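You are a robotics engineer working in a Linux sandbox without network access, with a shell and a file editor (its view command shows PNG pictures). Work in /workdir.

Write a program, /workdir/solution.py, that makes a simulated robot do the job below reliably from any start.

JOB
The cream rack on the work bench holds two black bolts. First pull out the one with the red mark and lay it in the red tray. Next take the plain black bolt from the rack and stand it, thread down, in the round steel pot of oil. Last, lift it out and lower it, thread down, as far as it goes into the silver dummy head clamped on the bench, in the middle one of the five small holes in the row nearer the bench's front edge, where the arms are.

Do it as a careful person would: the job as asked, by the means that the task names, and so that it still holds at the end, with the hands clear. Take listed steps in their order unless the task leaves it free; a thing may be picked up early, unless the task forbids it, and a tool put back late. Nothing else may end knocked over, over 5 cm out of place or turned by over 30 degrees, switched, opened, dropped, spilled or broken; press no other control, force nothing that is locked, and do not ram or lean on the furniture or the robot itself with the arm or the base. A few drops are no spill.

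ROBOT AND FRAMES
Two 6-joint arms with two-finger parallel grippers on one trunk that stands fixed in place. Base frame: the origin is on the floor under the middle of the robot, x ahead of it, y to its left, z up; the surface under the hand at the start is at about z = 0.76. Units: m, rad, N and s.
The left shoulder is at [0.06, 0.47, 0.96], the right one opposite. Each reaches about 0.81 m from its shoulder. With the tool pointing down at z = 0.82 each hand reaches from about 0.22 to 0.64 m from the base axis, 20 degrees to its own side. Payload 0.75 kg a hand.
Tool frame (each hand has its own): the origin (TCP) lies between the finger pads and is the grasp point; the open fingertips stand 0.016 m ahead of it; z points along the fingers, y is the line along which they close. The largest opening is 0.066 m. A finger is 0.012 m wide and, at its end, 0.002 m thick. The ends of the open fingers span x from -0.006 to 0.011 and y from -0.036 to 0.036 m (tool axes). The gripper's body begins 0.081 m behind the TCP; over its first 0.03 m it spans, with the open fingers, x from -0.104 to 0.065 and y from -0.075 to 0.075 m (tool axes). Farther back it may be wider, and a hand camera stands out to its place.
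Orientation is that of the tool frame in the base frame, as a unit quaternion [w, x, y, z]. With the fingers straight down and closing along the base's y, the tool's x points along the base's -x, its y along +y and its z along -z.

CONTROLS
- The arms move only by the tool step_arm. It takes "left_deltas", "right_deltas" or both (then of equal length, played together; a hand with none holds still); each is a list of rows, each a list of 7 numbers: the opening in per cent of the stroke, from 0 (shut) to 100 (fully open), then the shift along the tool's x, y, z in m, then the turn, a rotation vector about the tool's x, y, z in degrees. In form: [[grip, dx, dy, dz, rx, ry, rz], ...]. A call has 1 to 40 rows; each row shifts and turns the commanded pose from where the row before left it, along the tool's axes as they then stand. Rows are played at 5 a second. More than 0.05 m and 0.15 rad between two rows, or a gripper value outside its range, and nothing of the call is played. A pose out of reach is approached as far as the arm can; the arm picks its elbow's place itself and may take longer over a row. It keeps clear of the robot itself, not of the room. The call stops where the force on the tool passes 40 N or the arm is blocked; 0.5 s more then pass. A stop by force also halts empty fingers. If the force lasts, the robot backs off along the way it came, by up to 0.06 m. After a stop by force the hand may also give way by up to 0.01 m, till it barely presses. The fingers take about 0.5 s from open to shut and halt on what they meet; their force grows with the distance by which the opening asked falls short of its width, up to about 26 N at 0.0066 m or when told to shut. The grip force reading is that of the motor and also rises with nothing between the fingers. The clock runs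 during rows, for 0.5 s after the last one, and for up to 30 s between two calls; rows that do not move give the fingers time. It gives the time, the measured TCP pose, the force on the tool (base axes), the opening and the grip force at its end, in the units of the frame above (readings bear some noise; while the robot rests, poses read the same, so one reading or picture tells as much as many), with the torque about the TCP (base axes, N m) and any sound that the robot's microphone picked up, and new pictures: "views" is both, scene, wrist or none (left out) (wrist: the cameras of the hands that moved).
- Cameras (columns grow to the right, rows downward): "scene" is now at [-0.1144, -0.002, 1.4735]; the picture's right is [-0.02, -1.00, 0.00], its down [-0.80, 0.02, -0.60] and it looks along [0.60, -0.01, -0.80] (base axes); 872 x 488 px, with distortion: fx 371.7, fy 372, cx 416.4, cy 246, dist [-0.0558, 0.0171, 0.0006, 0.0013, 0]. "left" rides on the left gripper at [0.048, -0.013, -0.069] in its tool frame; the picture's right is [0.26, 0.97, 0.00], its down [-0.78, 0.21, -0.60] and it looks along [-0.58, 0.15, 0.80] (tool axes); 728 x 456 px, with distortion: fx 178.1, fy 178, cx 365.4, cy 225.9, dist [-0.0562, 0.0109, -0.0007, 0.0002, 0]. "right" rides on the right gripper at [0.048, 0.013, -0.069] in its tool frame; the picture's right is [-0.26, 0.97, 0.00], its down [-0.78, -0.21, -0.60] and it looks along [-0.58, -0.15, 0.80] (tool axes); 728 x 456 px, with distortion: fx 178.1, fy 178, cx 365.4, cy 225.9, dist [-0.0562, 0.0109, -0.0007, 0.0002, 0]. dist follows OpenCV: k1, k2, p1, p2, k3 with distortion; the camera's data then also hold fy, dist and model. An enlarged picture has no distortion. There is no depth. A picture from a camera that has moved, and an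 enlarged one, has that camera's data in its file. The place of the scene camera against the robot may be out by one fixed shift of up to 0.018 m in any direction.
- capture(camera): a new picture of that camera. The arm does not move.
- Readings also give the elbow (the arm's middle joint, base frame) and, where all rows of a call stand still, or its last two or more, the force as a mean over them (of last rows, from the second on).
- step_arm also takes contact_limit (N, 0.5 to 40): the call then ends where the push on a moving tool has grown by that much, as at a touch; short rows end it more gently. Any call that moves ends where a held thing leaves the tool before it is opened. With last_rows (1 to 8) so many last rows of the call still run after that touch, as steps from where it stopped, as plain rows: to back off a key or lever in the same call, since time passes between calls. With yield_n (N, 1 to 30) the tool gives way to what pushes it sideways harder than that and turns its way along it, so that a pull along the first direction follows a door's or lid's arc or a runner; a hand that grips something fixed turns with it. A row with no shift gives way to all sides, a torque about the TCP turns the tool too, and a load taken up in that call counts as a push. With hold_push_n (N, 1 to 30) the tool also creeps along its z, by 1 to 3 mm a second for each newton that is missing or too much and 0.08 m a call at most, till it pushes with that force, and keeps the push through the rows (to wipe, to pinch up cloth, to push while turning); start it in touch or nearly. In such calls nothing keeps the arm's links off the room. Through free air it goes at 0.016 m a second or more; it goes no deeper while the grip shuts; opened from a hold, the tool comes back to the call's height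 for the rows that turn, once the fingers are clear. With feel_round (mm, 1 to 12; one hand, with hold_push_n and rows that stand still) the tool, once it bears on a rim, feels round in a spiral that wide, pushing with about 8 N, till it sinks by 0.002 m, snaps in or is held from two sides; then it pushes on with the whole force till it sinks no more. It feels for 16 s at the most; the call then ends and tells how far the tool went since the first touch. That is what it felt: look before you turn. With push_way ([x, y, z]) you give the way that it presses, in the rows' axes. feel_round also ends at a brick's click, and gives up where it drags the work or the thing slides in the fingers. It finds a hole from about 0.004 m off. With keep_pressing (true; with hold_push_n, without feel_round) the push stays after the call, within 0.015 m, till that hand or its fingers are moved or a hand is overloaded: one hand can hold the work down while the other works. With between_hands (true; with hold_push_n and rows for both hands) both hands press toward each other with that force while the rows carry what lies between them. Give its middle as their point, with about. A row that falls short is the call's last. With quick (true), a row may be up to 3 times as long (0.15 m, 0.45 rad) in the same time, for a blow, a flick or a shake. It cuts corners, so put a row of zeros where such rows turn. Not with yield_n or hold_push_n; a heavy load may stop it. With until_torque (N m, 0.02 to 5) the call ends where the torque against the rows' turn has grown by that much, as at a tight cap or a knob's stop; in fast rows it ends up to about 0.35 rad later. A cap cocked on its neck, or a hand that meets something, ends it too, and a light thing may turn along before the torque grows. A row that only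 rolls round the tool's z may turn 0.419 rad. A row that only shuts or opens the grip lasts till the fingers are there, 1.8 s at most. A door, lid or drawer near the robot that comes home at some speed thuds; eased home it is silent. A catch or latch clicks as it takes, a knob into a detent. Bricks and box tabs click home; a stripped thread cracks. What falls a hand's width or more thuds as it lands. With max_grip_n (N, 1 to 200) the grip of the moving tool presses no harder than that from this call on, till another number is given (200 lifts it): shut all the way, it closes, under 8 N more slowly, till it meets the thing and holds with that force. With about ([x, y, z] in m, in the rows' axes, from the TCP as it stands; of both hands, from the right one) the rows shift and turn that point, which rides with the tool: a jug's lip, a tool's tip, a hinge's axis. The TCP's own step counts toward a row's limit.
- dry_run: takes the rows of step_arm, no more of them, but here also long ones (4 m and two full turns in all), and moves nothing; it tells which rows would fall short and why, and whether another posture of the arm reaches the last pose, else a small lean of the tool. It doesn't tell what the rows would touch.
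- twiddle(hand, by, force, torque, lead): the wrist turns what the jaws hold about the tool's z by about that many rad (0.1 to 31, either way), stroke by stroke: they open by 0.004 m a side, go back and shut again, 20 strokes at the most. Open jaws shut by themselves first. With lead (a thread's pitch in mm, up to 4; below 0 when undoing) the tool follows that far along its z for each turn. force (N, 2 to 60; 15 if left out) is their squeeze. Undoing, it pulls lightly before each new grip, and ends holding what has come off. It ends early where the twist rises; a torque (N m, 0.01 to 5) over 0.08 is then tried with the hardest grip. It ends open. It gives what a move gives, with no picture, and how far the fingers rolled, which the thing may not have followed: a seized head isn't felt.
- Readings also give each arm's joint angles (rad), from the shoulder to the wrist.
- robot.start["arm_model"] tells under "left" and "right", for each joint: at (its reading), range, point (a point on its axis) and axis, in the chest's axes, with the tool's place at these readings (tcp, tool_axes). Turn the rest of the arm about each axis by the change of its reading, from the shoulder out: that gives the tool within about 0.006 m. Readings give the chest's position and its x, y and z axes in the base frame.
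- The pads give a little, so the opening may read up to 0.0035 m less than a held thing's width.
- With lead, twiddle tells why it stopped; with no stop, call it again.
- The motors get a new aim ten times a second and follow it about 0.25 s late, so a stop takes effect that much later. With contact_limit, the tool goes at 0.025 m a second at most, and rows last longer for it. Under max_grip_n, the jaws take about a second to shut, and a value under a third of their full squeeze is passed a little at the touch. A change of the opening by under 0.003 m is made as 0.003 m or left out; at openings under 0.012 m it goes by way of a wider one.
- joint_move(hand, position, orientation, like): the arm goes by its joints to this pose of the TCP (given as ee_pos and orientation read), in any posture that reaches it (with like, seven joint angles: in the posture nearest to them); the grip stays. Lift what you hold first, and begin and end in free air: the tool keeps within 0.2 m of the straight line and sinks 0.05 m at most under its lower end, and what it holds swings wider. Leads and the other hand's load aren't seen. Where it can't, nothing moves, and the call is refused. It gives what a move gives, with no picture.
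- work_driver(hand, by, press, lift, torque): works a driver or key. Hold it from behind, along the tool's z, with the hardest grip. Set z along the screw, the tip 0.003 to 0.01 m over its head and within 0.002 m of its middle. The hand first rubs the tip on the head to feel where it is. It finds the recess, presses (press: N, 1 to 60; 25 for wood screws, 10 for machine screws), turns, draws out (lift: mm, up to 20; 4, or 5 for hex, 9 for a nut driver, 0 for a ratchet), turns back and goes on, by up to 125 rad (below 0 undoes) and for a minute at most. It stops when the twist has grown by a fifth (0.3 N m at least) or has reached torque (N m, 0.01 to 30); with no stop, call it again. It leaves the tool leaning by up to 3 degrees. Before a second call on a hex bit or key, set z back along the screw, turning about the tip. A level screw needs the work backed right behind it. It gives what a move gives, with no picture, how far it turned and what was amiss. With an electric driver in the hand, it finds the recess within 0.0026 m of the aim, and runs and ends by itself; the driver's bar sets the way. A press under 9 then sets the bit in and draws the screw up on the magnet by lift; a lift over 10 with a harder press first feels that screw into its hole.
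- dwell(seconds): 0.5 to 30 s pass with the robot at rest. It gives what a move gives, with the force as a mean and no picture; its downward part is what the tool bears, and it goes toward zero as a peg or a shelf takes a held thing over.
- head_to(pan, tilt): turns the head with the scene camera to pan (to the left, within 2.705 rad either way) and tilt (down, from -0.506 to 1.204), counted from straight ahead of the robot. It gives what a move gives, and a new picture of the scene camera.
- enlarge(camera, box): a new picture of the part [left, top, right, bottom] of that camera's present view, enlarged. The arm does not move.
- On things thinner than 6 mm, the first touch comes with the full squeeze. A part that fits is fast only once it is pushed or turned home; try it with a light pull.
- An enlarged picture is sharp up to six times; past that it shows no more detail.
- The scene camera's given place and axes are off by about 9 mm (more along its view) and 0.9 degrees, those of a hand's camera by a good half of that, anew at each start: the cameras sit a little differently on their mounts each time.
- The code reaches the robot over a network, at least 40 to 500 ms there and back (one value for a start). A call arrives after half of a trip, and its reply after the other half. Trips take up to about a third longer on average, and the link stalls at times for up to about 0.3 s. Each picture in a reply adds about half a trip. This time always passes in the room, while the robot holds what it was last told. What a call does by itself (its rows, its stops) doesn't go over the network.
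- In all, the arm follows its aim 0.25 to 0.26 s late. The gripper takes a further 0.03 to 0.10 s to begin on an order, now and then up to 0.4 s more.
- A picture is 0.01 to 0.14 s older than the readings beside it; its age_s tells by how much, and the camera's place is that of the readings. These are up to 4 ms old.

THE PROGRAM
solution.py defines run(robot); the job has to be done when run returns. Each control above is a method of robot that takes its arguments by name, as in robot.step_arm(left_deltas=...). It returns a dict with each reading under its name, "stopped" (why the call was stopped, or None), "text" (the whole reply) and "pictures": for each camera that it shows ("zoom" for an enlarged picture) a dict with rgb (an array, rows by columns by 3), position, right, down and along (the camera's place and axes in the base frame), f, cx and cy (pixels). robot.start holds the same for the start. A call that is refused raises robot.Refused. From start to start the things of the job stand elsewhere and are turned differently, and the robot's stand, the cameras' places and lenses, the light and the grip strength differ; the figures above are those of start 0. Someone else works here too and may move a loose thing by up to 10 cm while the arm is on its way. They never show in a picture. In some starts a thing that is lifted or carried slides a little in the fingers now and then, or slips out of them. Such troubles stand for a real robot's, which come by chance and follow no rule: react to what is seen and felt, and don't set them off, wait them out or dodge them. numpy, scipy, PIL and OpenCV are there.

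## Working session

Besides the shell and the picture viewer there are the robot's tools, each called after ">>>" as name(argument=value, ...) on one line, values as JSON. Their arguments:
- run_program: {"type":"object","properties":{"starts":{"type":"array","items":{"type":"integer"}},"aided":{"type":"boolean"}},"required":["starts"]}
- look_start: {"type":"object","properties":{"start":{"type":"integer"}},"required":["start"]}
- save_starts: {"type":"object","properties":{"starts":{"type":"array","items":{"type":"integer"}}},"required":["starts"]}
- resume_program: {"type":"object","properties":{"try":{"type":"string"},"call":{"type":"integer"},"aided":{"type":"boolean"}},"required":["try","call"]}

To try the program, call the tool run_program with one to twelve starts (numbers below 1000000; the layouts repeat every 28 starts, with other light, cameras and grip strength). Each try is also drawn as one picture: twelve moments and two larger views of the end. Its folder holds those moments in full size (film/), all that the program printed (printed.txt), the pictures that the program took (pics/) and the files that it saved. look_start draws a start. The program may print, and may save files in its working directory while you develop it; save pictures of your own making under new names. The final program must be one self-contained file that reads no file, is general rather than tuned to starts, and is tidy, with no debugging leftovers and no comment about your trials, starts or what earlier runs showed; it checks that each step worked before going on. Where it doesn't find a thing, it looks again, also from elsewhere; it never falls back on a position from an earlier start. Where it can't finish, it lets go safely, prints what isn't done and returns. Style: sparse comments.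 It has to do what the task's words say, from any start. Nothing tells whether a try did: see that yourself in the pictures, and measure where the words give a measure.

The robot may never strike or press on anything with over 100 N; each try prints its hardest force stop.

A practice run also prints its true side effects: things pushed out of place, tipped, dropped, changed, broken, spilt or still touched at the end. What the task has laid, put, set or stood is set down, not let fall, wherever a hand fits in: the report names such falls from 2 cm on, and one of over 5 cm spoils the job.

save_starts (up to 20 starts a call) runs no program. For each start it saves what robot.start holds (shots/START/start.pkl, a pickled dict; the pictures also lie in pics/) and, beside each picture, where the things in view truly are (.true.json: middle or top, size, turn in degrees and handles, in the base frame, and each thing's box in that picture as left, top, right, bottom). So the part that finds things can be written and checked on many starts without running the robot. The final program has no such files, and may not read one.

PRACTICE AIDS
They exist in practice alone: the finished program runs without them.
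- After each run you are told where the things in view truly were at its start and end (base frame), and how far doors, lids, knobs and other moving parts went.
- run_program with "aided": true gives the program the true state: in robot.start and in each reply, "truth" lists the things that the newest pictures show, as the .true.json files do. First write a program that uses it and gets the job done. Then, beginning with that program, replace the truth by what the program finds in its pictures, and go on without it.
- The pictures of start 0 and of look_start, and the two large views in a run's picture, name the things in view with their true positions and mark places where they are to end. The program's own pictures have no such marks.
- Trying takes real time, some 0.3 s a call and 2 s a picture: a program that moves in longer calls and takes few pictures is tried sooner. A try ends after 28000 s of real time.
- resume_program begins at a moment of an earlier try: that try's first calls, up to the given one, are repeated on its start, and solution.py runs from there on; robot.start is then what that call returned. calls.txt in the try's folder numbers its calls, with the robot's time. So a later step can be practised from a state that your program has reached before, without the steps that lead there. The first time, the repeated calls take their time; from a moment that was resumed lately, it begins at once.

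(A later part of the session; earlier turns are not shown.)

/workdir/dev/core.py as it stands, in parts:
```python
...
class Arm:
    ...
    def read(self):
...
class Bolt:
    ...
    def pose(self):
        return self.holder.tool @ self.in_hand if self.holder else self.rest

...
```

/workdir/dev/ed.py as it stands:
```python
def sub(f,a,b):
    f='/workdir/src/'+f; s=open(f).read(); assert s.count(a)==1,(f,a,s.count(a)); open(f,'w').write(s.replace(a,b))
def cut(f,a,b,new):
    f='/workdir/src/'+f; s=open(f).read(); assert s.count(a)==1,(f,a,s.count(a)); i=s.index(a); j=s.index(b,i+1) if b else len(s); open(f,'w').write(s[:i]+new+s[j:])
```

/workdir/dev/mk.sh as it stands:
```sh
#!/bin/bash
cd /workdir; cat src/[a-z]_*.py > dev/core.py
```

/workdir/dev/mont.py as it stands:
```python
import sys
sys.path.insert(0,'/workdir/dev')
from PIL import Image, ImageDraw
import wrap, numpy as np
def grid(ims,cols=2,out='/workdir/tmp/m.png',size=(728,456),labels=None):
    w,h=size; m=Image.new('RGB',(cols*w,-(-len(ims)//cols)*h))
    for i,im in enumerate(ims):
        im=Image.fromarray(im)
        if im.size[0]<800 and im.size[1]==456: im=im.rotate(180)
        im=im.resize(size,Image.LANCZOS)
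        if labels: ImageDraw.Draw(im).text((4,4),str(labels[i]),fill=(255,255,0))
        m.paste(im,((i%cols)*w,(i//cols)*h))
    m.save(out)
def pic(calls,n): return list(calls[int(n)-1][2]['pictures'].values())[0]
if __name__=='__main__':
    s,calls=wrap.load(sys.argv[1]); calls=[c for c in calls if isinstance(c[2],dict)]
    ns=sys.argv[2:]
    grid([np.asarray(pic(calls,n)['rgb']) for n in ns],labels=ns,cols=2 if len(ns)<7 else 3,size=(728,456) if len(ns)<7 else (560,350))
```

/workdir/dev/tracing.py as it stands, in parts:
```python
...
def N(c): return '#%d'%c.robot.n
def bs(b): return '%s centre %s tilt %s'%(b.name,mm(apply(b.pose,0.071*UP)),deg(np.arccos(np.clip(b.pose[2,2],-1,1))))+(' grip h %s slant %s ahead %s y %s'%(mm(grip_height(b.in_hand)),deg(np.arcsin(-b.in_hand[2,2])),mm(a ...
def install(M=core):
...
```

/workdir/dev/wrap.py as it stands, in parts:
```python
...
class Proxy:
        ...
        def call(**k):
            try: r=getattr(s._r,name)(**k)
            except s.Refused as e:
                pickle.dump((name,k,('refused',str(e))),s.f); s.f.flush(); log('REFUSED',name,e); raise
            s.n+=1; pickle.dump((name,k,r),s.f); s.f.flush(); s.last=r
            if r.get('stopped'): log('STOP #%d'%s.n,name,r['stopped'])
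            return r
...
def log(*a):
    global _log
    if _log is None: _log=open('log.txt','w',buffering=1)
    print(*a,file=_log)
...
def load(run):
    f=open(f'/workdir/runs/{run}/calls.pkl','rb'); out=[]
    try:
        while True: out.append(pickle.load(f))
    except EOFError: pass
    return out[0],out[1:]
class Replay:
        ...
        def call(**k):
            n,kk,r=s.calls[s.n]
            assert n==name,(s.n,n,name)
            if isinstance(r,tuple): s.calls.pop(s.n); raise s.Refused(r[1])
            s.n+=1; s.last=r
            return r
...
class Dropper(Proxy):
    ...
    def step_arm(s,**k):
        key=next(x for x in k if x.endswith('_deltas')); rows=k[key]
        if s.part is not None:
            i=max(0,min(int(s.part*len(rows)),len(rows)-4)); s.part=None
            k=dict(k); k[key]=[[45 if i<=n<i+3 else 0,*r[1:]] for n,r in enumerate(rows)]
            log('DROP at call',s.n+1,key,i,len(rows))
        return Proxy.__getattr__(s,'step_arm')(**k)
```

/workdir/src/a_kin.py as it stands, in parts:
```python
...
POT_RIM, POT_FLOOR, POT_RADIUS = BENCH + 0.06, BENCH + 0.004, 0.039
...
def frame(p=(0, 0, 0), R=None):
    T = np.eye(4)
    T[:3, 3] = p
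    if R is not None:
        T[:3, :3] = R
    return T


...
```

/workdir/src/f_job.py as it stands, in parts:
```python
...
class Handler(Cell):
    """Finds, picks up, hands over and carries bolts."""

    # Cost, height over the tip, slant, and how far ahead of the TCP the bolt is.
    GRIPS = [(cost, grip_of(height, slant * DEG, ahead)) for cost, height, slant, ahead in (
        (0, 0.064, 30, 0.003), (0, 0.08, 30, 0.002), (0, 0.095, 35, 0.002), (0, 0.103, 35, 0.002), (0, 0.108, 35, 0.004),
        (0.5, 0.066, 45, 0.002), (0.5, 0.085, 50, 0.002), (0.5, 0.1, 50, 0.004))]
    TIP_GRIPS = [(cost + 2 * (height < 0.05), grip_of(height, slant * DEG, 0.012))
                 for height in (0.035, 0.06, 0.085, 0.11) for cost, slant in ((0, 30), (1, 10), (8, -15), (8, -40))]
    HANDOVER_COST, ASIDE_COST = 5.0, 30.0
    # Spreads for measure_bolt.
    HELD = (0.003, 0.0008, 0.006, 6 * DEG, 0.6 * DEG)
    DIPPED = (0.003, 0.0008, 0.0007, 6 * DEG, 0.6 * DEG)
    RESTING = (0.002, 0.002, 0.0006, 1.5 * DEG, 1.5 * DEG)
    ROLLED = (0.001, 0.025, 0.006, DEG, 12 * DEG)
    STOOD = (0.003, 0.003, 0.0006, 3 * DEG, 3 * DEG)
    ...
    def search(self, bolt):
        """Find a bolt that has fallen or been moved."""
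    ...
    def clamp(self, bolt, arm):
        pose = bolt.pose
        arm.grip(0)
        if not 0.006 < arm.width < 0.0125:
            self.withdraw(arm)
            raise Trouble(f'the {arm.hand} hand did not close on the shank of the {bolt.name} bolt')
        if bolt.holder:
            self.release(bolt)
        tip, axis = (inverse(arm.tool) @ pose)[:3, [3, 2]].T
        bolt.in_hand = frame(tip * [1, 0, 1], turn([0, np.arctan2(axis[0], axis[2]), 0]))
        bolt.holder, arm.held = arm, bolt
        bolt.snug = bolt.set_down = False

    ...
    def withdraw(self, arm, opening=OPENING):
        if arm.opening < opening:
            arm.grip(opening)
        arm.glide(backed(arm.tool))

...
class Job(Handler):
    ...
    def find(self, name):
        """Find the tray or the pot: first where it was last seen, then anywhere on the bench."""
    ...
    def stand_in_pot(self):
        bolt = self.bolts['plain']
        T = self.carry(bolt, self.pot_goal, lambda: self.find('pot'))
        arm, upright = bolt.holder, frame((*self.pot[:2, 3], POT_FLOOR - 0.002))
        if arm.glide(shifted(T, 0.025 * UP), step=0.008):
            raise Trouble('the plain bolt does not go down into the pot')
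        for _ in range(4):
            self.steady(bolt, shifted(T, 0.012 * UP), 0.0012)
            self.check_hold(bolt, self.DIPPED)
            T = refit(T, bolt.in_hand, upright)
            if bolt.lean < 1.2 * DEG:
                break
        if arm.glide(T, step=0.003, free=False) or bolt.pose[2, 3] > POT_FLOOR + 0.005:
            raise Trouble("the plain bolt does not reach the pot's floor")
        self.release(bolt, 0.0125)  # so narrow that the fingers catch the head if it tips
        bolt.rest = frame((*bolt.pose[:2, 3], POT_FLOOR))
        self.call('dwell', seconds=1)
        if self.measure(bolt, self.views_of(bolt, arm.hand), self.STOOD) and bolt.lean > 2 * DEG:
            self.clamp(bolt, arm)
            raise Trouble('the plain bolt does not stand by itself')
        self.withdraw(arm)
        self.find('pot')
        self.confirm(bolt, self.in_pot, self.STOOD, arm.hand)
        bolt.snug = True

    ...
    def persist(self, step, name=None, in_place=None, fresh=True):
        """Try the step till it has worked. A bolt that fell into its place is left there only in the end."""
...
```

View /workdir/runs/032_start27/film.png

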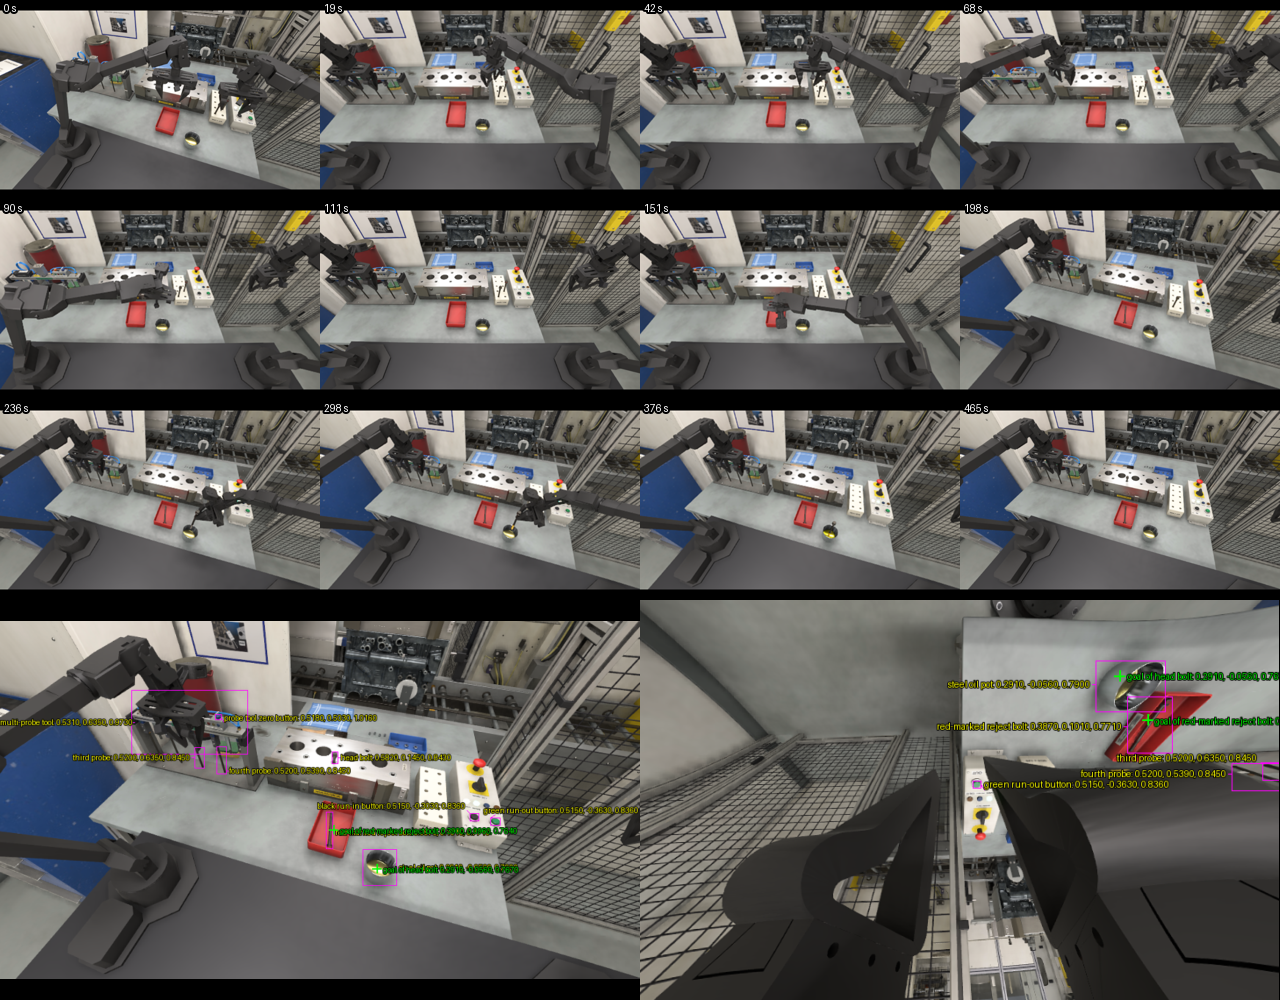

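```bash
cd /workdir; cp solution.py tmp/fallback_032.py
```

```text
(no output)
```

```bash
cd /workdir; cat > dev/pot.sh <<'E'
#!/bin/bash
cd /workdir; bash dev/mk.sh
cat > solution.py <<G
import sys; sys.path.insert(0,'/workdir/dev')
import wrap, core, tracing, numpy as np
tracing.install()
def run(robot):
    job=core.Job(wrap.Proxy(robot))
    job.persist(job.prepare)
    job.persist(job.lay_in_tray,'red-marked',job.in_tray)
    for _ in range($1): job.persist(job.stand_in_pot,'plain',job.in_pot)
G
E
bash dev/pot.sh 5; sed -i "s/deg(np.arccos(np.clip(b.pose\[2,2\],-1,1))))+/str(deg(np.arccos(np.clip(b.pose[2,2],-1,1))))+' '+str(deg(b.pose[:2,2])))+/" dev/tracing.py; grep -n 'def bs' dev/tracing.py | cut -c1-200
```

```text
17:def bs(b): return '%s centre %s tilt %s'%(b.name,mm(apply(b.pose,0.071*UP)),str(deg(np.arccos(np.clip(b.pose[2,2],-1,1))))+' '+str(deg(b.pose[:2,2])))+(' grip h %s slant %s ahead %s y %s'%(mm(grip_
```

>>> run_program(starts=[27,18,10], aided=true)

```text
start 27: the program ran to its end; ended at 796 s after 477 calls; force stops 0; side effects: none; picture: runs/033_start27/film.png
truly, at the start (base frame, m): red-marked reject bolt middle [0.55, -0.212, 0.837], turned 48.0 degrees; reject tray top [0.39, 0.096, 0.764], turned -2.0 degrees; head bolt middle [0.5, -0.168, 0.837], turned -90.0 degrees; steel oil pot middle [0.291, -0.056, 0.79], turned -56.0 degrees; black run-in button middle [0.515, -0.303, 0.836], slid to -0.0 (shut 0.0, open 0.004); red parts tray middle [0.39, 0.096, 0.78], turned -2.0 degrees; green run-out button middle [0.515, -0.363, 0.836], slid to -0.0 (shut 0.0, open 0.004); bolt rack middle [0.6, -0.19, 0.79], turned -90.0 degrees; main switch middle [0.655, -0.333, 0.844], turned to 90.0 degrees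 (shut 0.0, open 90.0); dummy head on the bench middle [0.63, 0.133, 0.843], turned -90.0 degrees
truly, at the end (base frame, m): red-marked reject bolt middle [0.392, 0.095, 0.771], turned 107.0 degrees; reject tray top [0.39, 0.096, 0.764], turned -2.0 degrees; head bolt middle [0.291, -0.056, 0.835], turned 47.0 degrees; steel oil pot middle [0.292, -0.056, 0.79], turned -56.0 degrees; red parts tray middle [0.39, 0.096, 0.78], turned -2.0 degrees; green run-out button middle [0.515, -0.363, 0.836], slid to -0.0 (shut 0.0, open 0.004); black run-in button middle [0.515, -0.303, 0.836], slid to -0.0 (shut 0.0, open 0.004); bolt rack middle [0.6, -0.19, 0.79], turned -90.0 degrees; dummy head on the bench middle [0.63, 0.133, 0.843], turned -90.0 degrees
truly, parts that move: black run-in button slides from 0 (shut) to 4 (open) mm: -0 at the start, -0 to -0 on the way, -0 at the end; green run-out button slides from 0 (shut) to 4 (open) mm: -0 at the start, -0 to -0 on the way, -0 at the end; main switch turns from 0 (shut) to 90 (open) degrees: 90 at the start, 90 to 90 on the way, 90 at the end; probe tool zero button slides from 0 (shut) to 4 (open) mm: -0 at the start, -0 to -0 on the way, -0 at the end; probe tool slide switch slides from 0 (shut) to 12 (open) mm: 0 at the start, 0 to 0 on the way, 0 at the end; fourth probe slides from 0 (shut) to 14 (open) mm: -0 at the start, -0 to -0 on the way, -0 at the end; third probe slides from 0 (shut) to 14 (open) mm: -0 at the start, -0 to -0 on the way, -0 at the end; right seat foot slides from 0 (shut) to 3 (open) mm: -0 at the start, -0 to -0 on the way, -0 at the end
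Trouble: the plain bolt does not stand by itself
Trouble: the plain bolt does not stand by itself
Trouble: the plain bolt does not stand by itself
Trouble: the left hand did not close on the shank of the plain bolt
Trouble: the plain bolt has moved by 0.028 m
Trouble: the plain bolt is not where it was
Trouble: the plain bolt does not stand by itself
Trouble: the plain bolt does not stand by itself
Trouble: the plain bolt does not stand by itself

start 18: the program ran to its end; ended at 546 s after 297 calls; force stops 0; side effects: none; picture: runs/033_start18/film.png
truly, at the start (base frame, m): red-marked reject bolt middle [0.55, -0.262, 0.837], turned 48.0 degrees; reject tray top [0.367, 0.067, 0.764], turned -71.0 degrees; head bolt middle [0.5, -0.218, 0.837], turned -90.0 degrees; steel oil pot middle [0.353, -0.182, 0.79], turned -35.0 degrees; red parts tray middle [0.367, 0.067, 0.78], turned -71.0 degrees; black run-in button middle [0.515, -0.353, 0.836], slid to -0.0 (shut 0.0, open 0.004); green run-out button middle [0.515, -0.413, 0.836], slid to -0.0 (shut 0.0, open 0.004); dummy head on the bench middle [0.63, 0.083, 0.843], turned -90.0 degrees; bolt rack middle [0.6, -0.24, 0.79], turned -90.0 degrees; probe tool zero button middle [0.518, 0.453, 1.016], slid to -0.0 (shut 0.0, open 0.004); main switch middle [0.655, -0.383, 0.844], turned to 90.0 degrees (shut 0.0, open 90.0); right seat foot middle [0.52, 0.441, 0.89], slid to -0.0 (shut 0.0, open 0.003); probe tool slide switch middle [0.518, 0.497, 1.016], slid to 0.0 (shut 0.0, open 0.012)
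truly, at the end (base frame, m): red-marked reject bolt middle [0.361, 0.069, 0.771], turned 12.0 degrees; reject tray top [0.367, 0.067, 0.764], turned -71.0 degrees; head bolt middle [0.352, -0.182, 0.835], turned -62.0 degrees; steel oil pot middle [0.353, -0.182, 0.79], turned -35.0 degrees; black run-in button middle [0.515, -0.353, 0.836], slid to -0.0 (shut 0.0, open 0.004); probe tool zero button middle [0.518, 0.453, 1.016], slid to -0.0 (shut 0.0, open 0.004); probe tool slide switch middle [0.518, 0.497, 1.016], slid to 0.0 (shut 0.0, open 0.012); green run-out button middle [0.515, -0.413, 0.836], slid to -0.0 (shut 0.0, open 0.004); bolt rack middle [0.6, -0.24, 0.79], turned -90.0 degrees; right seat foot middle [0.52, 0.441, 0.89], slid to -0.0 (shut 0.0, open 0.003); red parts tray middle [0.367, 0.067, 0.78], turned -71.0 degrees; multi-probe tool middle [0.531, 0.585, 0.973], turned -90.0 degrees; fifth probe middle [0.52, 0.393, 0.845], slid to -0.0 (shut 0.0, open 0.014); fourth probe middle [0.52, 0.489, 0.845], slid to -0.0 (shut 0.0, open 0.014); main switch middle [0.655, -0.383, 0.844], turned to 90.0 degrees (shut 0.0, open 90.0); third probe middle [0.52, 0.585, 0.845], slid to -0.0 (shut 0.0, open 0.014)
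truly, parts that move: black run-in button slides from 0 (shut) to 4 (open) mm: -0 at the start, -0 to -0 on the way, -0 at the end; green run-out button slides from 0 (shut) to 4 (open) mm: -0 at the start, -0 to -0 on the way, -0 at the end; probe tool zero button slides from 0 (shut) to 4 (open) mm: -0 at the start, -0 to -0 on the way, -0 at the end; main switch turns from 0 (shut) to 90 (open) degrees: 90 at the start, 90 to 90 on the way, 90 at the end; right seat foot slides from 0 (shut) to 3 (open) mm: -0 at the start, -0 to -0 on the way, -0 at the end; probe tool slide switch slides from 0 (shut) to 12 (open) mm: 0 at the start, 0 to 0 on the way, 0 at the end; fourth probe slides from 0 (shut) to 14 (open) mm: -0 at the start, -0 to -0 on the way, -0 at the end; third probe slides from 0 (shut) to 14 (open) mm: -0 at the start, -0 to -0 on the way, -0 at the end
Trouble: the plain bolt does not stand by itself

start 10: the program ran to its end; ended at 603 s after 353 calls; force stops 0; side effects: none; picture: runs/033_start10/film.png
truly, at the start (base frame, m): red-marked reject bolt middle [0.55, -0.312, 0.837], turned 48.0 degrees; reject tray top [0.327, 0.067, 0.764], turned -105.0 degrees; head bolt middle [0.5, -0.268, 0.837], turned -90.0 degrees; steel oil pot middle [0.42, -0.184, 0.79], turned 8.0 degrees; red parts tray middle [0.327, 0.067, 0.78], turned -105.0 degrees; black run-in button middle [0.515, -0.402, 0.836], slid to -0.0 (shut 0.0, open 0.004); green run-out button middle [0.515, -0.462, 0.836], slid to -0.0 (shut 0.0, open 0.004); bolt rack middle [0.6, -0.29, 0.79], turned -90.0 degrees; main switch middle [0.655, -0.432, 0.844], turned to 90.0 degrees (shut 0.0, open 90.0); probe tool zero button middle [0.518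, 0.403, 1.016], slid to -0.0 (shut 0.0, open 0.004); dummy head on the bench middle [0.63, 0.033, 0.843], turned -90.0 degrees; right seat foot middle [0.52, 0.391, 0.89], slid to -0.0 (shut 0.0, open 0.003)
truly, at the end (base frame, m): red-marked reject bolt middle [0.327, 0.066, 0.771], turned -173.0 degrees; reject tray top [0.327, 0.067, 0.764], turned -105.0 degrees; head bolt middle [0.42, -0.189, 0.835], turned 75.0 degrees; steel oil pot middle [0.42, -0.185, 0.79], turned 7.0 degrees; black run-in button middle [0.515, -0.402, 0.836], slid to -0.0 (shut 0.0, open 0.004); bolt rack middle [0.6, -0.29, 0.79], turned -90.0 degrees; probe tool zero button middle [0.518, 0.403, 1.016], slid to -0.0 (shut 0.0, open 0.004); probe tool slide switch middle [0.518, 0.447, 1.016], slid to 0.0 (shut 0.0, open 0.012); green run-out button middle [0.515, -0.462, 0.836], slid to -0.0 (shut 0.0, open 0.004); multi-probe tool middle [0.531, 0.535, 0.973], turned -90.0 degrees; red parts tray middle [0.327, 0.067, 0.78], turned -105.0 degrees; main switch middle [0.655, -0.432, 0.844], turned to 90.0 degrees (shut 0.0, open 90.0); fourth probe middle [0.52, 0.439, 0.845], slid to -0.0 (shut 0.0, open 0.014); dummy head on the bench middle [0.63, 0.033, 0.843], turned -90.0 degrees; fifth probe middle [0.52, 0.343, 0.845], slid to -0.0 (shut 0.0, open 0.014); third probe middle [0.52, 0.535, 0.845], slid to -0.0 (shut 0.0, open 0.014)
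truly, parts that move: black run-in button slides from 0 (shut) to 4 (open) mm: -0 at the start, -0 to -0 on the way, -0 at the end; green run-out button slides from 0 (shut) to 4 (open) mm: -0 at the start, -0 to -0 on the way, -0 at the end; main switch turns from 0 (shut) to 90 (open) degrees: 90 at the start, 90 to 90 on the way, 90 at the end; probe tool zero button slides from 0 (shut) to 4 (open) mm: -0 at the start, -0 to -0 on the way, -0 at the end; right seat foot slides from 0 (shut) to 3 (open) mm: -0 at the start, -0 to -0 on the way, -0 at the end; fourth probe slides from 0 (shut) to 14 (open) mm: -0 at the start, -0 to -0 on the way, -0 at the end; third probe slides from 0 (shut) to 14 (open) mm: -0 at the start, -0 to -0 on the way, -0 at the end; second probe slides from 0 (shut) to 14 (open) mm: -0 at the start, -0 to -0 on the way, -0 at the end
Trouble: the plain bolt does not stand by itself
Trouble: the plain bolt does not show where it was let go
Trouble: the plain bolt does not stand by itself
```

```bash
cd /workdir; cat > tmp/potlog.py <<'E'
import re,sys
for run in sys.argv[1:]:
    L=open(f'/workdir/runs/{run}/log.txt').read().split('\n'); print(run)
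    for i,l in enumerate(L):
        m=re.search(r'grip \w+ 0.0125 -> (\S+)',l)
        if m:
            pre,gl,post=L[i-2],L[i-1],L[i+1]
            def tr(s):
                t=re.search(r'truth\(#\d+\) \[(.*?)\] tilt (\d+)',s); return '%s t%s'%(' '.join(t[1].replace('.','').split()),t[2]) if t else '-'
            def est(s): return ' '.join(re.search(r'tilt (\S+ \[.*?\])',s)[1].split())
            g=re.search(r'grip h (\S+) slant (\S+) ahead (\S+)',pre)
            nxt=next((x for x in L[i+2:i+12] if 'measure' in x or 'TROUBLE' in x),'')
            print(l.split()[0],l.split()[2][0],g.groups() if g else '', 'pre',est(pre),tr(pre),'| miss',' '.join(re.search(r'tip miss \[(.*?)\]',gl)[1].split()),'Fz',gl.split('F')[1].strip('[] ').split()[-1],'| post',est(post),tr(post),'|',tr(nxt) if 'measure' in nxt else nxt[-12:])
E
python tmp/potlog.py 033_start27 033_start18 033_start10
```

```text
033_start27
#134 r ('108.8', '49.3', '3.0') pre 0.7 [-0.2 0.7] 290 -56 850 t0 | miss -0.1 -0.1 -0.5 Fz 4. | post 2.8 [2.8 0.2] 290 -58 835 t0 | nd by itself
#157 r ('110.9', '48.8', '3.5') pre 0.1 [-0.1 -0. ] 290 -57 852 t1 | miss 0.6 0.5 0.4 Fz 5. | post 0.0 [-0. -0.] 291 -56 835 t0 | 291 -56 835 t0
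#193 l ('110.6', '49.9', '1.3') pre 0.5 [0.2 0.5] 288 -55 855 t1 | miss 0.2 -0.7 -0.2 Fz 4. | post 3.0 [ 2.8 -1. ] 289 -56 835 t1 | nd by itself
#222 l ('114.5', '49.8', '1.3') pre 0.3 [ 0.1 -0.2] 290 -55 853 t0 | miss -0.1 -0.9 -0.1 Fz 5. | post 2.3 [ 2.1 -0.8] 289 -57 835 t0 | nd by itself
#245 l ('117.9', '49.6', '2.2') pre 0.6 [ 0. -0.6] 288 -56 853 t0 | miss 0.7 -0.7 0.5 Fz 5. | post 2.3 [ 2.1 -0.9] 290 -56 835 t1 | e plain bolt
#319 r ('110.6', '33.8', '6.6') pre 0.4 [-0. 0.4] 294 -57 847 t1 | miss -0.2 0.5 1.3 Fz 6. | post 1.8 [1.8 0.4] 293 -56 835 t0 | 293 -56 835 t0
#359 l ('104.7', '48.3', '3.1') pre 0.9 [-0.3 -0.9] 292 -56 846 t1 | miss -0.7 0.8 -0.1 Fz 6. | post 2.8 [ 2.7 -0.5] 291 -57 835 t0 | nd by itself
#386 l ('103.7', '47.6', '5.4') pre 0.0 [ 0. -0.] 292 -54 848 t2 | miss -0. 0.5 -0.1 Fz 5. | post 2.4 [-2.4 -0. ] 291 -56 835 t0 | nd by itself
#410 l ('103.8', '47.2', '5.4') pre 1.0 [-0.1 -1. ] 293 -57 851 t1 | miss -0.7 -0.1 -0.3 Fz 4. | post 2.5 [-2.5 -0.3] 291 -56 835 t0 | nd by itself
#434 l ('100.7', '47.1', '6.2') pre 0.3 [-0. -0.3] 292 -56 849 t0 | miss -0. -1.6 1.4 Fz 6. | post 1.1 [-1.1 -0.3] 292 -57 835 t0 | 292 -57 835 t0
#467 l ('104.7', '50.8', '0.3') pre 0.6 [0.4 0.4] 291 -57 848 t1 | miss -0.9 -0.4 0.7 Fz 4. | post 1.8 [ 1.6 -0.7] 291 -56 835 t0 | 291 -56 835 t0
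033_start18
#127 r ('105.5', '49.6', '2.2') pre 0.6 [0.5 0.4] 352 -182 849 t1 | miss -0.1 -1. 0.5 Fz 6. | post 1.0 [-0.9 0.5] 353 -184 835 t0 | 353 -184 835 t0
#162 r ('94.9', '36.1', '0.4') pre 0.9 [-0.4 -0.8] 353 -182 848 t0 | miss 0.1 0.5 2.2 Fz 6. | post 0.7 [ 0.6 -0.4] 353 -183 835 t0 | 353 -183 835 t0
#196 r ('95.1', '35.8', '1.7') pre 0.5 [ 0.4 -0.3] 353 -183 848 t1 | miss -0.5 1.4 2.1 Fz 9. | post 0.7 [0.7 0.1] 352 -182 835 t0 | 352 -182 835 t0
#229 r ('93.4', '36.3', '0.2') pre 1.2 [-0.5 -1.1] 352 -183 847 t0 | miss 1.9 0.5 2.9 Fz 8. | post 0.3 [ 0.3 -0. ] 354 -184 835 t0 | 354 -184 835 t0
#262 r ('97.6', '34.8', '2.4') pre 0.6 [0.2 0.5] 352 -183 848 t0 | miss -1.4 0.4 0.7 Fz 6. | post 3.4 [-3.2 1.1] 352 -182 835 t0 | nd by itself
#287 r ('96.3', '34.5', '3.1') pre 1.0 [-0. 1.] 353 -182 849 t0 | miss -0.9 0.5 0.5 Fz 6. | post 1.4 [ 1.1 -0.9] 352 -182 835 t0 | 352 -182 835 t0
033_start10
#124 r ('104.5', '48.2', '1.8') pre 0.6 [-0.4 -0.4] 418 -187 848 t1 | miss 0.7 0.6 1.8 Fz 5. | post 0.3 [0.3 0. ] 420 -187 835 t0 | 420 -187 835 t0
#160 r ('98.2', '34.4', '0.7') pre 0.2 [0.2 0.1] 417 -187 847 t0 | miss -1.2 0. 1.2 Fz 9. | post 1.7 [-1.4 1. ] 417 -188 835 t0 | 417 -188 835 t0
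#194 r ('98.5', '34.7', '1.1') pre 0.4 [0. 0.4] 417 -187 849 t1 | miss -0.8 0.2 0.6 Fz 6. | post 2.2 [-2.1 0.7] 418 -188 835 t0 | nd by itself
#217 r ('97.0', '35.2', '0.7') pre 0.1 [0.1 0. ] 418 -187 849 t0 | miss 0.4 -0.2 0.9 Fz 5. | post 1.7 [ 1.5 -0.9] 420 -188 835 t0 | 408 -202 813 t49
#272 r ('106.2', '41.1', '0.5') pre 0.4 [-0.2 -0.3] 418 -189 848 t1 | miss -1.3 4. 1.6 Fz 6. | post 4.4 [ 3.9 -2.1] 419 -185 835 t0 | nd by itself
#310 r ('122.8', '25.3', '12.2') pre 0.7 [ 0.7 -0.1] 421 -189 843 t0 | miss 0.5 3.1 3.3 Fz 9. | post 0.3 [-0.1 -0.3] 419 -188 835 t0 | 419 -188 835 t0
#343 r ('98.2', '34.7', '1.6') pre 0.6 [0.2 0.6] 420 -189 846 t0 | miss -0.7 -0.6 -0.3 Fz 7. | post 1.4 [-1.3 0.4] 420 -189 835 t0 | 420 -189 835 t0
```

```bash
cd /workdir; grep -A8 -B6 '^#217 ' runs/033_start10/log.txt | cut -c1-200; cat > solution.py <<'E'
import sys; sys.path.insert(0,'/workdir/dev')
import wrap, numpy as np
def run(robot):
    s,calls=wrap.load('033_start10'); calls=[c for c in calls if isinstance(c[2],dict)]
    def show(tag,r):
        print(tag,r.get('t'),[(x['centre'],x['tilt']) for x in r['truth'] if x['name']=='head bolt'],r.get('right_ee_pos'),r.get('right_width'))
    show('start',robot.capture(camera='right'))
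    n,k,_=calls[221]; print(k); r=getattr(robot,n)(**dict(k,views='wrist')); show('opened',r)
    show('wait',robot.capture(camera='right'))
    n,k,_=calls[222]; print(np.round(k['right_deltas'],4))
    for row in k['right_deltas']:
        show('row',robot.step_arm(right_deltas=[row],views='wrist'))
E
```

```text
#209 measure True [21.2 33. ] plain centre [ 410.9 -185.9  922.7] tilt 0.2 [0.1 0.2] grip h 96.8 slant 35.3 ahead 1.0 y 0.5 truth(#209) [ 416. -186.  924.] tilt 0
#210 found pot [ 412.7 -187.2] 0.0 [(210, [0.42, -0.184, 0.79], 8.0)]
#211    glide right [ 411.8 -188.6  884.5] miss [-0.9 -0.  -1.4] [-0.1  0.3 -0. ] tip miss [-1.4 -0.1 -1.4] F [1. 3. 5.] 
#212    ease right [ 413.7 -188.3  874.4] miss [1.  0.3 1.5] [ 0.   0.  -0.1] tip miss [1.  0.3 1.5] F [2. 3. 6.] 
#215 measure True [17.4 33. ] plain centre [ 412.9 -187.1  848. ] tilt 0.1 [0.1 0. ] grip h 97.0 slant 35.2 ahead 0.7 y 1.3 truth(#215) [ 418. -187.  849.] tilt 0
#216    glide right [ 413.6 -188.8  859.8] miss [ 0.2 -0.2  0.9] [-0.  -0.1 -0.1] tip miss [ 0.4 -0.2  0.9] F [3. 1. 5.] 
#217   grip right 0.0125 -> 0.0129
#221 measure True [11.8 25. ] plain centre [ 414.4 -188.3  834.8] tilt 1.7 [ 1.5 -0.9] truth(#221) [ 420. -188.  835.] tilt 0
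#222   grip right 0.028 -> 0.0279
#223    glide right [ 392.5 -224.8  887.5] miss [-0.2 -0.7  0.1] [-0.1 -0.2 -0. ]  F [10.  7. -7.] 
#224 found pot [ 413.6 -185.3] 0.0 [(224, [0.42, -0.185, 0.79], 8.0)]
#227 measure False [ 2.5 13.4] plain centre [ 414.4 -188.3  834.8] tilt 1.7 [ 1.5 -0.9] truth(#227) [ 408. -202.  813.] tilt 49
TROUBLE the plain bolt does not show where it was let go
#229   travel right [ 12. -29. 110.   0.  89.   0.] [ 286. -422. 1098.]
#230 found tray [322.2  67.1] 74.4 [(227, [0.327, 0.067, 0.78], -105.0)]
```

>>> resume_program(try="033_start10", call=221, aided=true)

```text
start 10: the program ran to its end; ended at 384 s after 9 calls; force stops 0; side effects: none; picture: runs/034_start10/film.png
truly, at the start (base frame, m): red-marked reject bolt middle [0.55, -0.312, 0.837], turned 48.0 degrees; reject tray top [0.327, 0.067, 0.764], turned -105.0 degrees; head bolt middle [0.5, -0.268, 0.837], turned -90.0 degrees; steel oil pot middle [0.42, -0.184, 0.79], turned 8.0 degrees; red parts tray middle [0.327, 0.067, 0.78], turned -105.0 degrees; black run-in button middle [0.515, -0.402, 0.836], slid to -0.0 (shut 0.0, open 0.004); green run-out button middle [0.515, -0.462, 0.836], slid to -0.0 (shut 0.0, open 0.004); bolt rack middle [0.6, -0.29, 0.79], turned -90.0 degrees; main switch middle [0.655, -0.432, 0.844], turned to 90.0 degrees (shut 0.0, open 90.0); probe tool zero button middle [0.518, 0.403, 1.016], slid to -0.0 (shut 0.0, open 0.004); dummy head on the bench middle [0.63, 0.033, 0.843], turned -90.0 degrees; right seat foot middle [0.52, 0.391, 0.89], slid to -0.0 (shut 0.0, open 0.003)
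truly, at the end (base frame, m): red-marked reject bolt middle [0.327, 0.066, 0.771], turned -173.0 degrees; reject tray top [0.327, 0.067, 0.764], turned -105.0 degrees; head bolt middle [0.42, -0.188, 0.835], turned -80.0 degrees; steel oil pot middle [0.42, -0.184, 0.79], turned 8.0 degrees; black run-in button middle [0.515, -0.402, 0.836], slid to -0.0 (shut 0.0, open 0.004); bolt rack middle [0.6, -0.29, 0.79], turned -90.0 degrees; probe tool zero button middle [0.518, 0.403, 1.016], slid to -0.0 (shut 0.0, open 0.004); probe tool slide switch middle [0.518, 0.447, 1.016], slid to 0.0 (shut 0.0, open 0.012); green run-out button middle [0.515, -0.462, 0.836], slid to -0.0 (shut 0.0, open 0.004); multi-probe tool middle [0.531, 0.535, 0.973], turned -90.0 degrees; red parts tray middle [0.327, 0.067, 0.78], turned -105.0 degrees; main switch middle [0.655, -0.432, 0.844], turned to 90.0 degrees (shut 0.0, open 90.0); fourth probe middle [0.52, 0.439, 0.845], slid to -0.0 (shut 0.0, open 0.014); dummy head on the bench middle [0.63, 0.033, 0.843], turned -90.0 degrees; third probe middle [0.52, 0.535, 0.845], slid to -0.0 (shut 0.0, open 0.014); second probe middle [0.52, 0.631, 0.845], slid to -0.0 (shut 0.0, open 0.014)
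truly, parts that move: black run-in button slides from 0 (shut) to 4 (open) mm: -0 at the start, -0 to -0 on the way, -0 at the end; green run-out button slides from 0 (shut) to 4 (open) mm: -0 at the start, -0 to -0 on the way, -0 at the end; main switch turns from 0 (shut) to 90 (open) degrees: 90 at the start, 90 to 90 on the way, 90 at the end; probe tool zero button slides from 0 (shut) to 4 (open) mm: -0 at the start, -0 to -0 on the way, -0 at the end; right seat foot slides from 0 (shut) to 3 (open) mm: -0 at the start, -0 to -0 on the way, -0 at the end; fourth probe slides from 0 (shut) to 14 (open) mm: -0 at the start, -0 to -0 on the way, -0 at the end; third probe slides from 0 (shut) to 14 (open) mm: -0 at the start, -0 to -0 on the way, -0 at the end; second probe slides from 0 (shut) to 14 (open) mm: -0 at the start, -0 to -0 on the way, -0 at the end
start None [([0.42, -0.188, 0.835], 0)] None None
{'views': 'none', 'right_deltas': [[42.42424242424243, 0, 0, 0, 0, 0, 0], [42.42424242424243, 0, 0, 0, 0, 0, 0], [42.42424242424243, 0, 0, 0, 0, 0, 0]]}
opened 378.0 [([0.42, -0.188, 0.835], 0)] [0.4141, -0.187, 0.8633] 0.0279
wait None [([0.42, -0.188, 0.835], 0)] None None
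[[42.4242 -0.0114 -0.0015 -0.0159  0.7149 -1.5211 -0.7184]
 [42.4242  0.0002  0.0003 -0.0098 -0.0373  0.0693  0.0109]
 [42.4242  0.0002  0.0003 -0.0098 -0.041   0.0722  0.0118]
 [42.4242  0.0002  0.0003 -0.0098 -0.0445  0.0752  0.0127]
 [42.4242  0.0002  0.0003 -0.0098 -0.0476  0.0782  0.0135]
 [42.4242  0.      0.      0.      0.      0.      0.    ]]
row 379.0 [([0.42, -0.188, 0.835], 0)] [0.4097, -0.1939, 0.8693] 0.0279
row 379.9 [([0.42, -0.188, 0.835], 0)] [0.405, -0.2, 0.876] 0.0279
row 380.8 [([0.42, -0.188, 0.835], 0)] [0.4019, -0.2073, 0.8814] 0.0279
row 381.7 [([0.42, -0.188, 0.835], 0)] [0.3973, -0.2149, 0.8869] 0.0279
row 382.6 [([0.42, -0.188, 0.835], 0)] [0.3924, -0.2222, 0.8918] 0.0279
row 383.5 [([0.42, -0.188, 0.835], 0)] [0.392, -0.2224, 0.8918] 0.0279
```

```bash
cd /workdir; sed -n '217,225p' runs/033_start10/calls.txt; python dev/mont.py 033_start10 220 221 224 227
```

```text
217 372.8 s step_arm
218 374.5 s dwell
219 375.6 s dwell
220 375.7 s enlarge
221 376.1 s capture
222 378.6 s step_arm
223 380.4 s step_arm
224 380.6 s enlarge
225 382.2 s dwell
```

View /workdir/tmp/m.png

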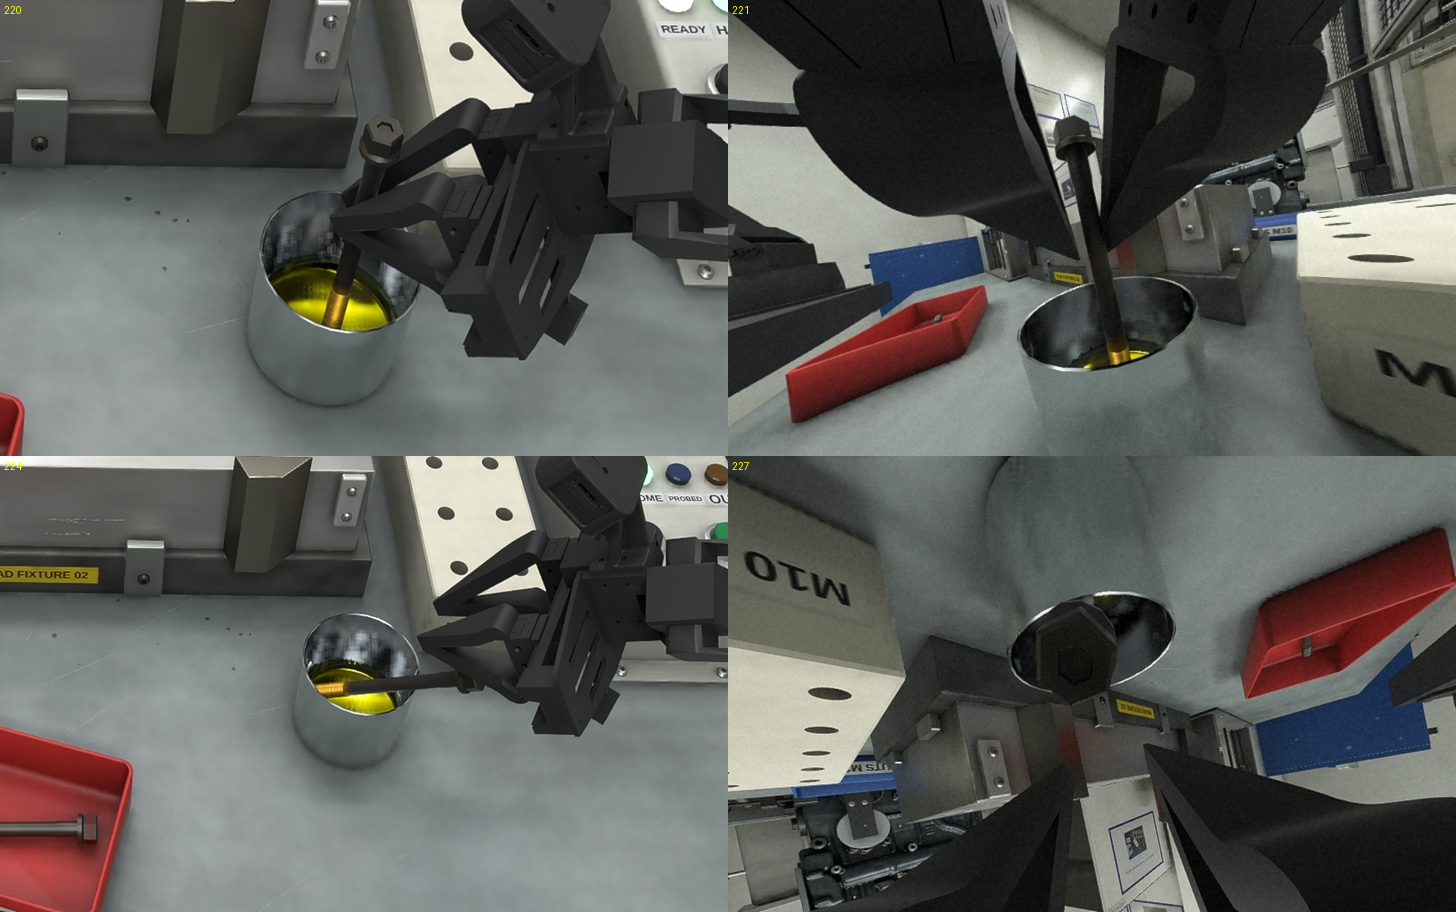

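```bash
cd /workdir; cat > solution.py <<'E'
import sys,time; sys.path.insert(0,'/workdir/dev')
import wrap, numpy as np
def run(robot):
    s,calls=wrap.load('033_start10'); calls=[c for c in calls if isinstance(c[2],dict)]
    def show(tag,r):
        print(tag,r.get('t'),[(x['centre'],x['tilt']) for x in r['truth'] if x['name']=='head bolt'],r.get('right_ee_pos'),r.get('right_width'))
    show('start',robot.capture(camera='right'))
    n,k,_=calls[222]
    show('rows',robot.step_arm(right_deltas=k['right_deltas'],views='wrist'))
    show('wait',robot.capture(camera='right'))
    for m in (215,216,217,218,221,222): print(m+1,calls[m][2]['right_ee_pos'],calls[m][2]['right_contact_force'],calls[m][2]['text'][-150:].replace('\n',' ') if m>220 else '')
E
```

```text
(no output)
```

>>> resume_program(try="033_start10", call=222, aided=true)

```text
start 10: the program ran to its end; ended at 381 s after 3 calls; force stops 0; side effects: none; picture: runs/035_start10/film.png
truly, at the start (base frame, m): red-marked reject bolt middle [0.55, -0.312, 0.837], turned 48.0 degrees; reject tray top [0.327, 0.067, 0.764], turned -105.0 degrees; head bolt middle [0.5, -0.268, 0.837], turned -90.0 degrees; steel oil pot middle [0.42, -0.184, 0.79], turned 8.0 degrees; red parts tray middle [0.327, 0.067, 0.78], turned -105.0 degrees; black run-in button middle [0.515, -0.402, 0.836], slid to -0.0 (shut 0.0, open 0.004); green run-out button middle [0.515, -0.462, 0.836], slid to -0.0 (shut 0.0, open 0.004); bolt rack middle [0.6, -0.29, 0.79], turned -90.0 degrees; main switch middle [0.655, -0.432, 0.844], turned to 90.0 degrees (shut 0.0, open 90.0); probe tool zero button middle [0.518, 0.403, 1.016], slid to -0.0 (shut 0.0, open 0.004); dummy head on the bench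 middle [0.63, 0.033, 0.843], turned -90.0 degrees; right seat foot middle [0.52, 0.391, 0.89], slid to -0.0 (shut 0.0, open 0.003)
truly, at the end (base frame, m): red-marked reject bolt middle [0.327, 0.066, 0.771], turned -173.0 degrees; reject tray top [0.327, 0.067, 0.764], turned -105.0 degrees; head bolt middle [0.409, -0.202, 0.813], turned -47.0 degrees; steel oil pot middle [0.42, -0.184, 0.79], turned 8.0 degrees; black run-in button middle [0.515, -0.402, 0.836], slid to -0.0 (shut 0.0, open 0.004); bolt rack middle [0.6, -0.29, 0.79], turned -90.0 degrees; probe tool zero button middle [0.518, 0.403, 1.016], slid to -0.0 (shut 0.0, open 0.004); probe tool slide switch middle [0.518, 0.447, 1.016], slid to 0.0 (shut 0.0, open 0.012); green run-out button middle [0.515, -0.462, 0.836], slid to -0.0 (shut 0.0, open 0.004); multi-probe tool middle [0.531, 0.535, 0.973], turned -90.0 degrees; red parts tray middle [0.327, 0.067, 0.78], turned -105.0 degrees; main switch middle [0.655, -0.432, 0.844], turned to 90.0 degrees (shut 0.0, open 90.0); fourth probe middle [0.52, 0.439, 0.845], slid to -0.0 (shut 0.0, open 0.014); dummy head on the bench middle [0.63, 0.033, 0.843], turned -90.0 degrees; fifth probe middle [0.52, 0.343, 0.845], slid to -0.0 (shut 0.0, open 0.014); third probe middle [0.52, 0.535, 0.845], slid to -0.0 (shut 0.0, open 0.014)
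truly, parts that move: black run-in button slides from 0 (shut) to 4 (open) mm: -0 at the start, -0 to -0 on the way, -0 at the end; green run-out button slides from 0 (shut) to 4 (open) mm: -0 at the start, -0 to -0 on the way, -0 at the end; main switch turns from 0 (shut) to 90 (open) degrees: 90 at the start, 90 to 90 on the way, 90 at the end; probe tool zero button slides from 0 (shut) to 4 (open) mm: -0 at the start, -0 to -0 on the way, -0 at the end; right seat foot slides from 0 (shut) to 3 (open) mm: -0 at the start, -0 to -0 on the way, -0 at the end; probe tool slide switch slides from 0 (shut) to 12 (open) mm: 0 at the start, 0 to 0 on the way, 0 at the end; fourth probe slides from 0 (shut) to 14 (open) mm: -0 at the start, -0 to -0 on the way, -0 at the end; fifth probe slides from 0 (shut) to 14 (open) mm: -0 at the start, -0 to -0 on the way, -0 at the end
start None [([0.424, -0.194, 0.835], 6)] None None
rows 380.7 [([0.409, -0.202, 0.813], 49)] [0.3923, -0.2227, 0.8921] 0.0279
wait None [([0.409, -0.202, 0.813], 49)] None None
216 [0.414, -0.1868, 0.8645] [3.2, 0.7, 5.4] 
217 [0.4138, -0.1871, 0.8635] [-1.1, -0.7, 5.5] 
218 [0.4136, -0.187, 0.8633] [-1.6, -1.2, 4.4] 
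219 [0.4135, -0.187, 0.8632] [-1.2, -0.5, 4.6] 
222 [0.4139, -0.1869, 0.8633] [1.3, 1.3, 3.3]  z of: [2.443, -3.665] chest position: [0.0001, 0.0, 0.96] chest axes: [[1.0, 0.0, 0.0], [0.0, 1.0, 0.0], [0.0, 0.0, 1.0]] head pan, tilt: [0.0, 0.85]
223 [0.3922, -0.2226, 0.8922] [10.1, 6.8, -7.1]  z of: [2.269, -3.665] chest position: [0.0001, 0.0, 0.96] chest axes: [[1.0, 0.0, 0.0], [0.0, 1.0, 0.0], [0.0, 0.0, 1.0]] head pan, tilt: [0.0, 0.85]
```

```bash
cd /workdir/dev; python - <<'E'
from ed import *
F='f_job.py'
cut(F,"        self.release(bolt, 0.0125)","        self.withdraw(arm)\n        self.find('pot')",'''        self.release(bolt, 0.017)  # the fingers stop the bolt if it rocks
        bolt.rest = frame((*bolt.pose[:2, 3], POT_FLOOR))
        self.call('dwell', seconds=2)
''')
cut(F,"        (0, 0.064, 30, 0.003), (0, 0.08","    TIP_GRIPS",'''        (0, 0.064, 30, 0.003), (0, 0.08, 30, 0.002), (0, 0.095, 35, 0.002), (0.5, 0.103, 35, 0.002), (1, 0.108, 35, 0.004),
        (0.5, 0.066, 45, 0.002), (0.5, 0.085, 50, 0.002), (1.5, 0.1, 50, 0.004))]
''')
E
cd /workdir; cat > dev/pot.sh <<'E'
#!/bin/bash
cd /workdir; bash dev/mk.sh
cat > solution.py <<G
import sys; sys.path.insert(0,'/workdir/dev')
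import wrap, core, tracing, numpy as np
tracing.install()
class J(core.Job):
    k=0
    def release(s,bolt,opening=core.OPENING):
        if opening==0.017: s.k+=1; opening=$2[s.k%len($2)]; wrap.log('CAGE',opening)
        super().release(bolt,opening)
def run(robot):
    core.print=lambda *a:None
    job=J(wrap.Proxy(robot))
    job.persist(job.prepare)
    job.persist(job.lay_in_tray,'red-marked',job.in_tray)
    for _ in range($1):
        if not job.persist(job.stand_in_pot,'plain',job.in_pot): break
G
E
bash dev/pot.sh 20 '(0.017,0.028)'
```

```text
(no output)
```

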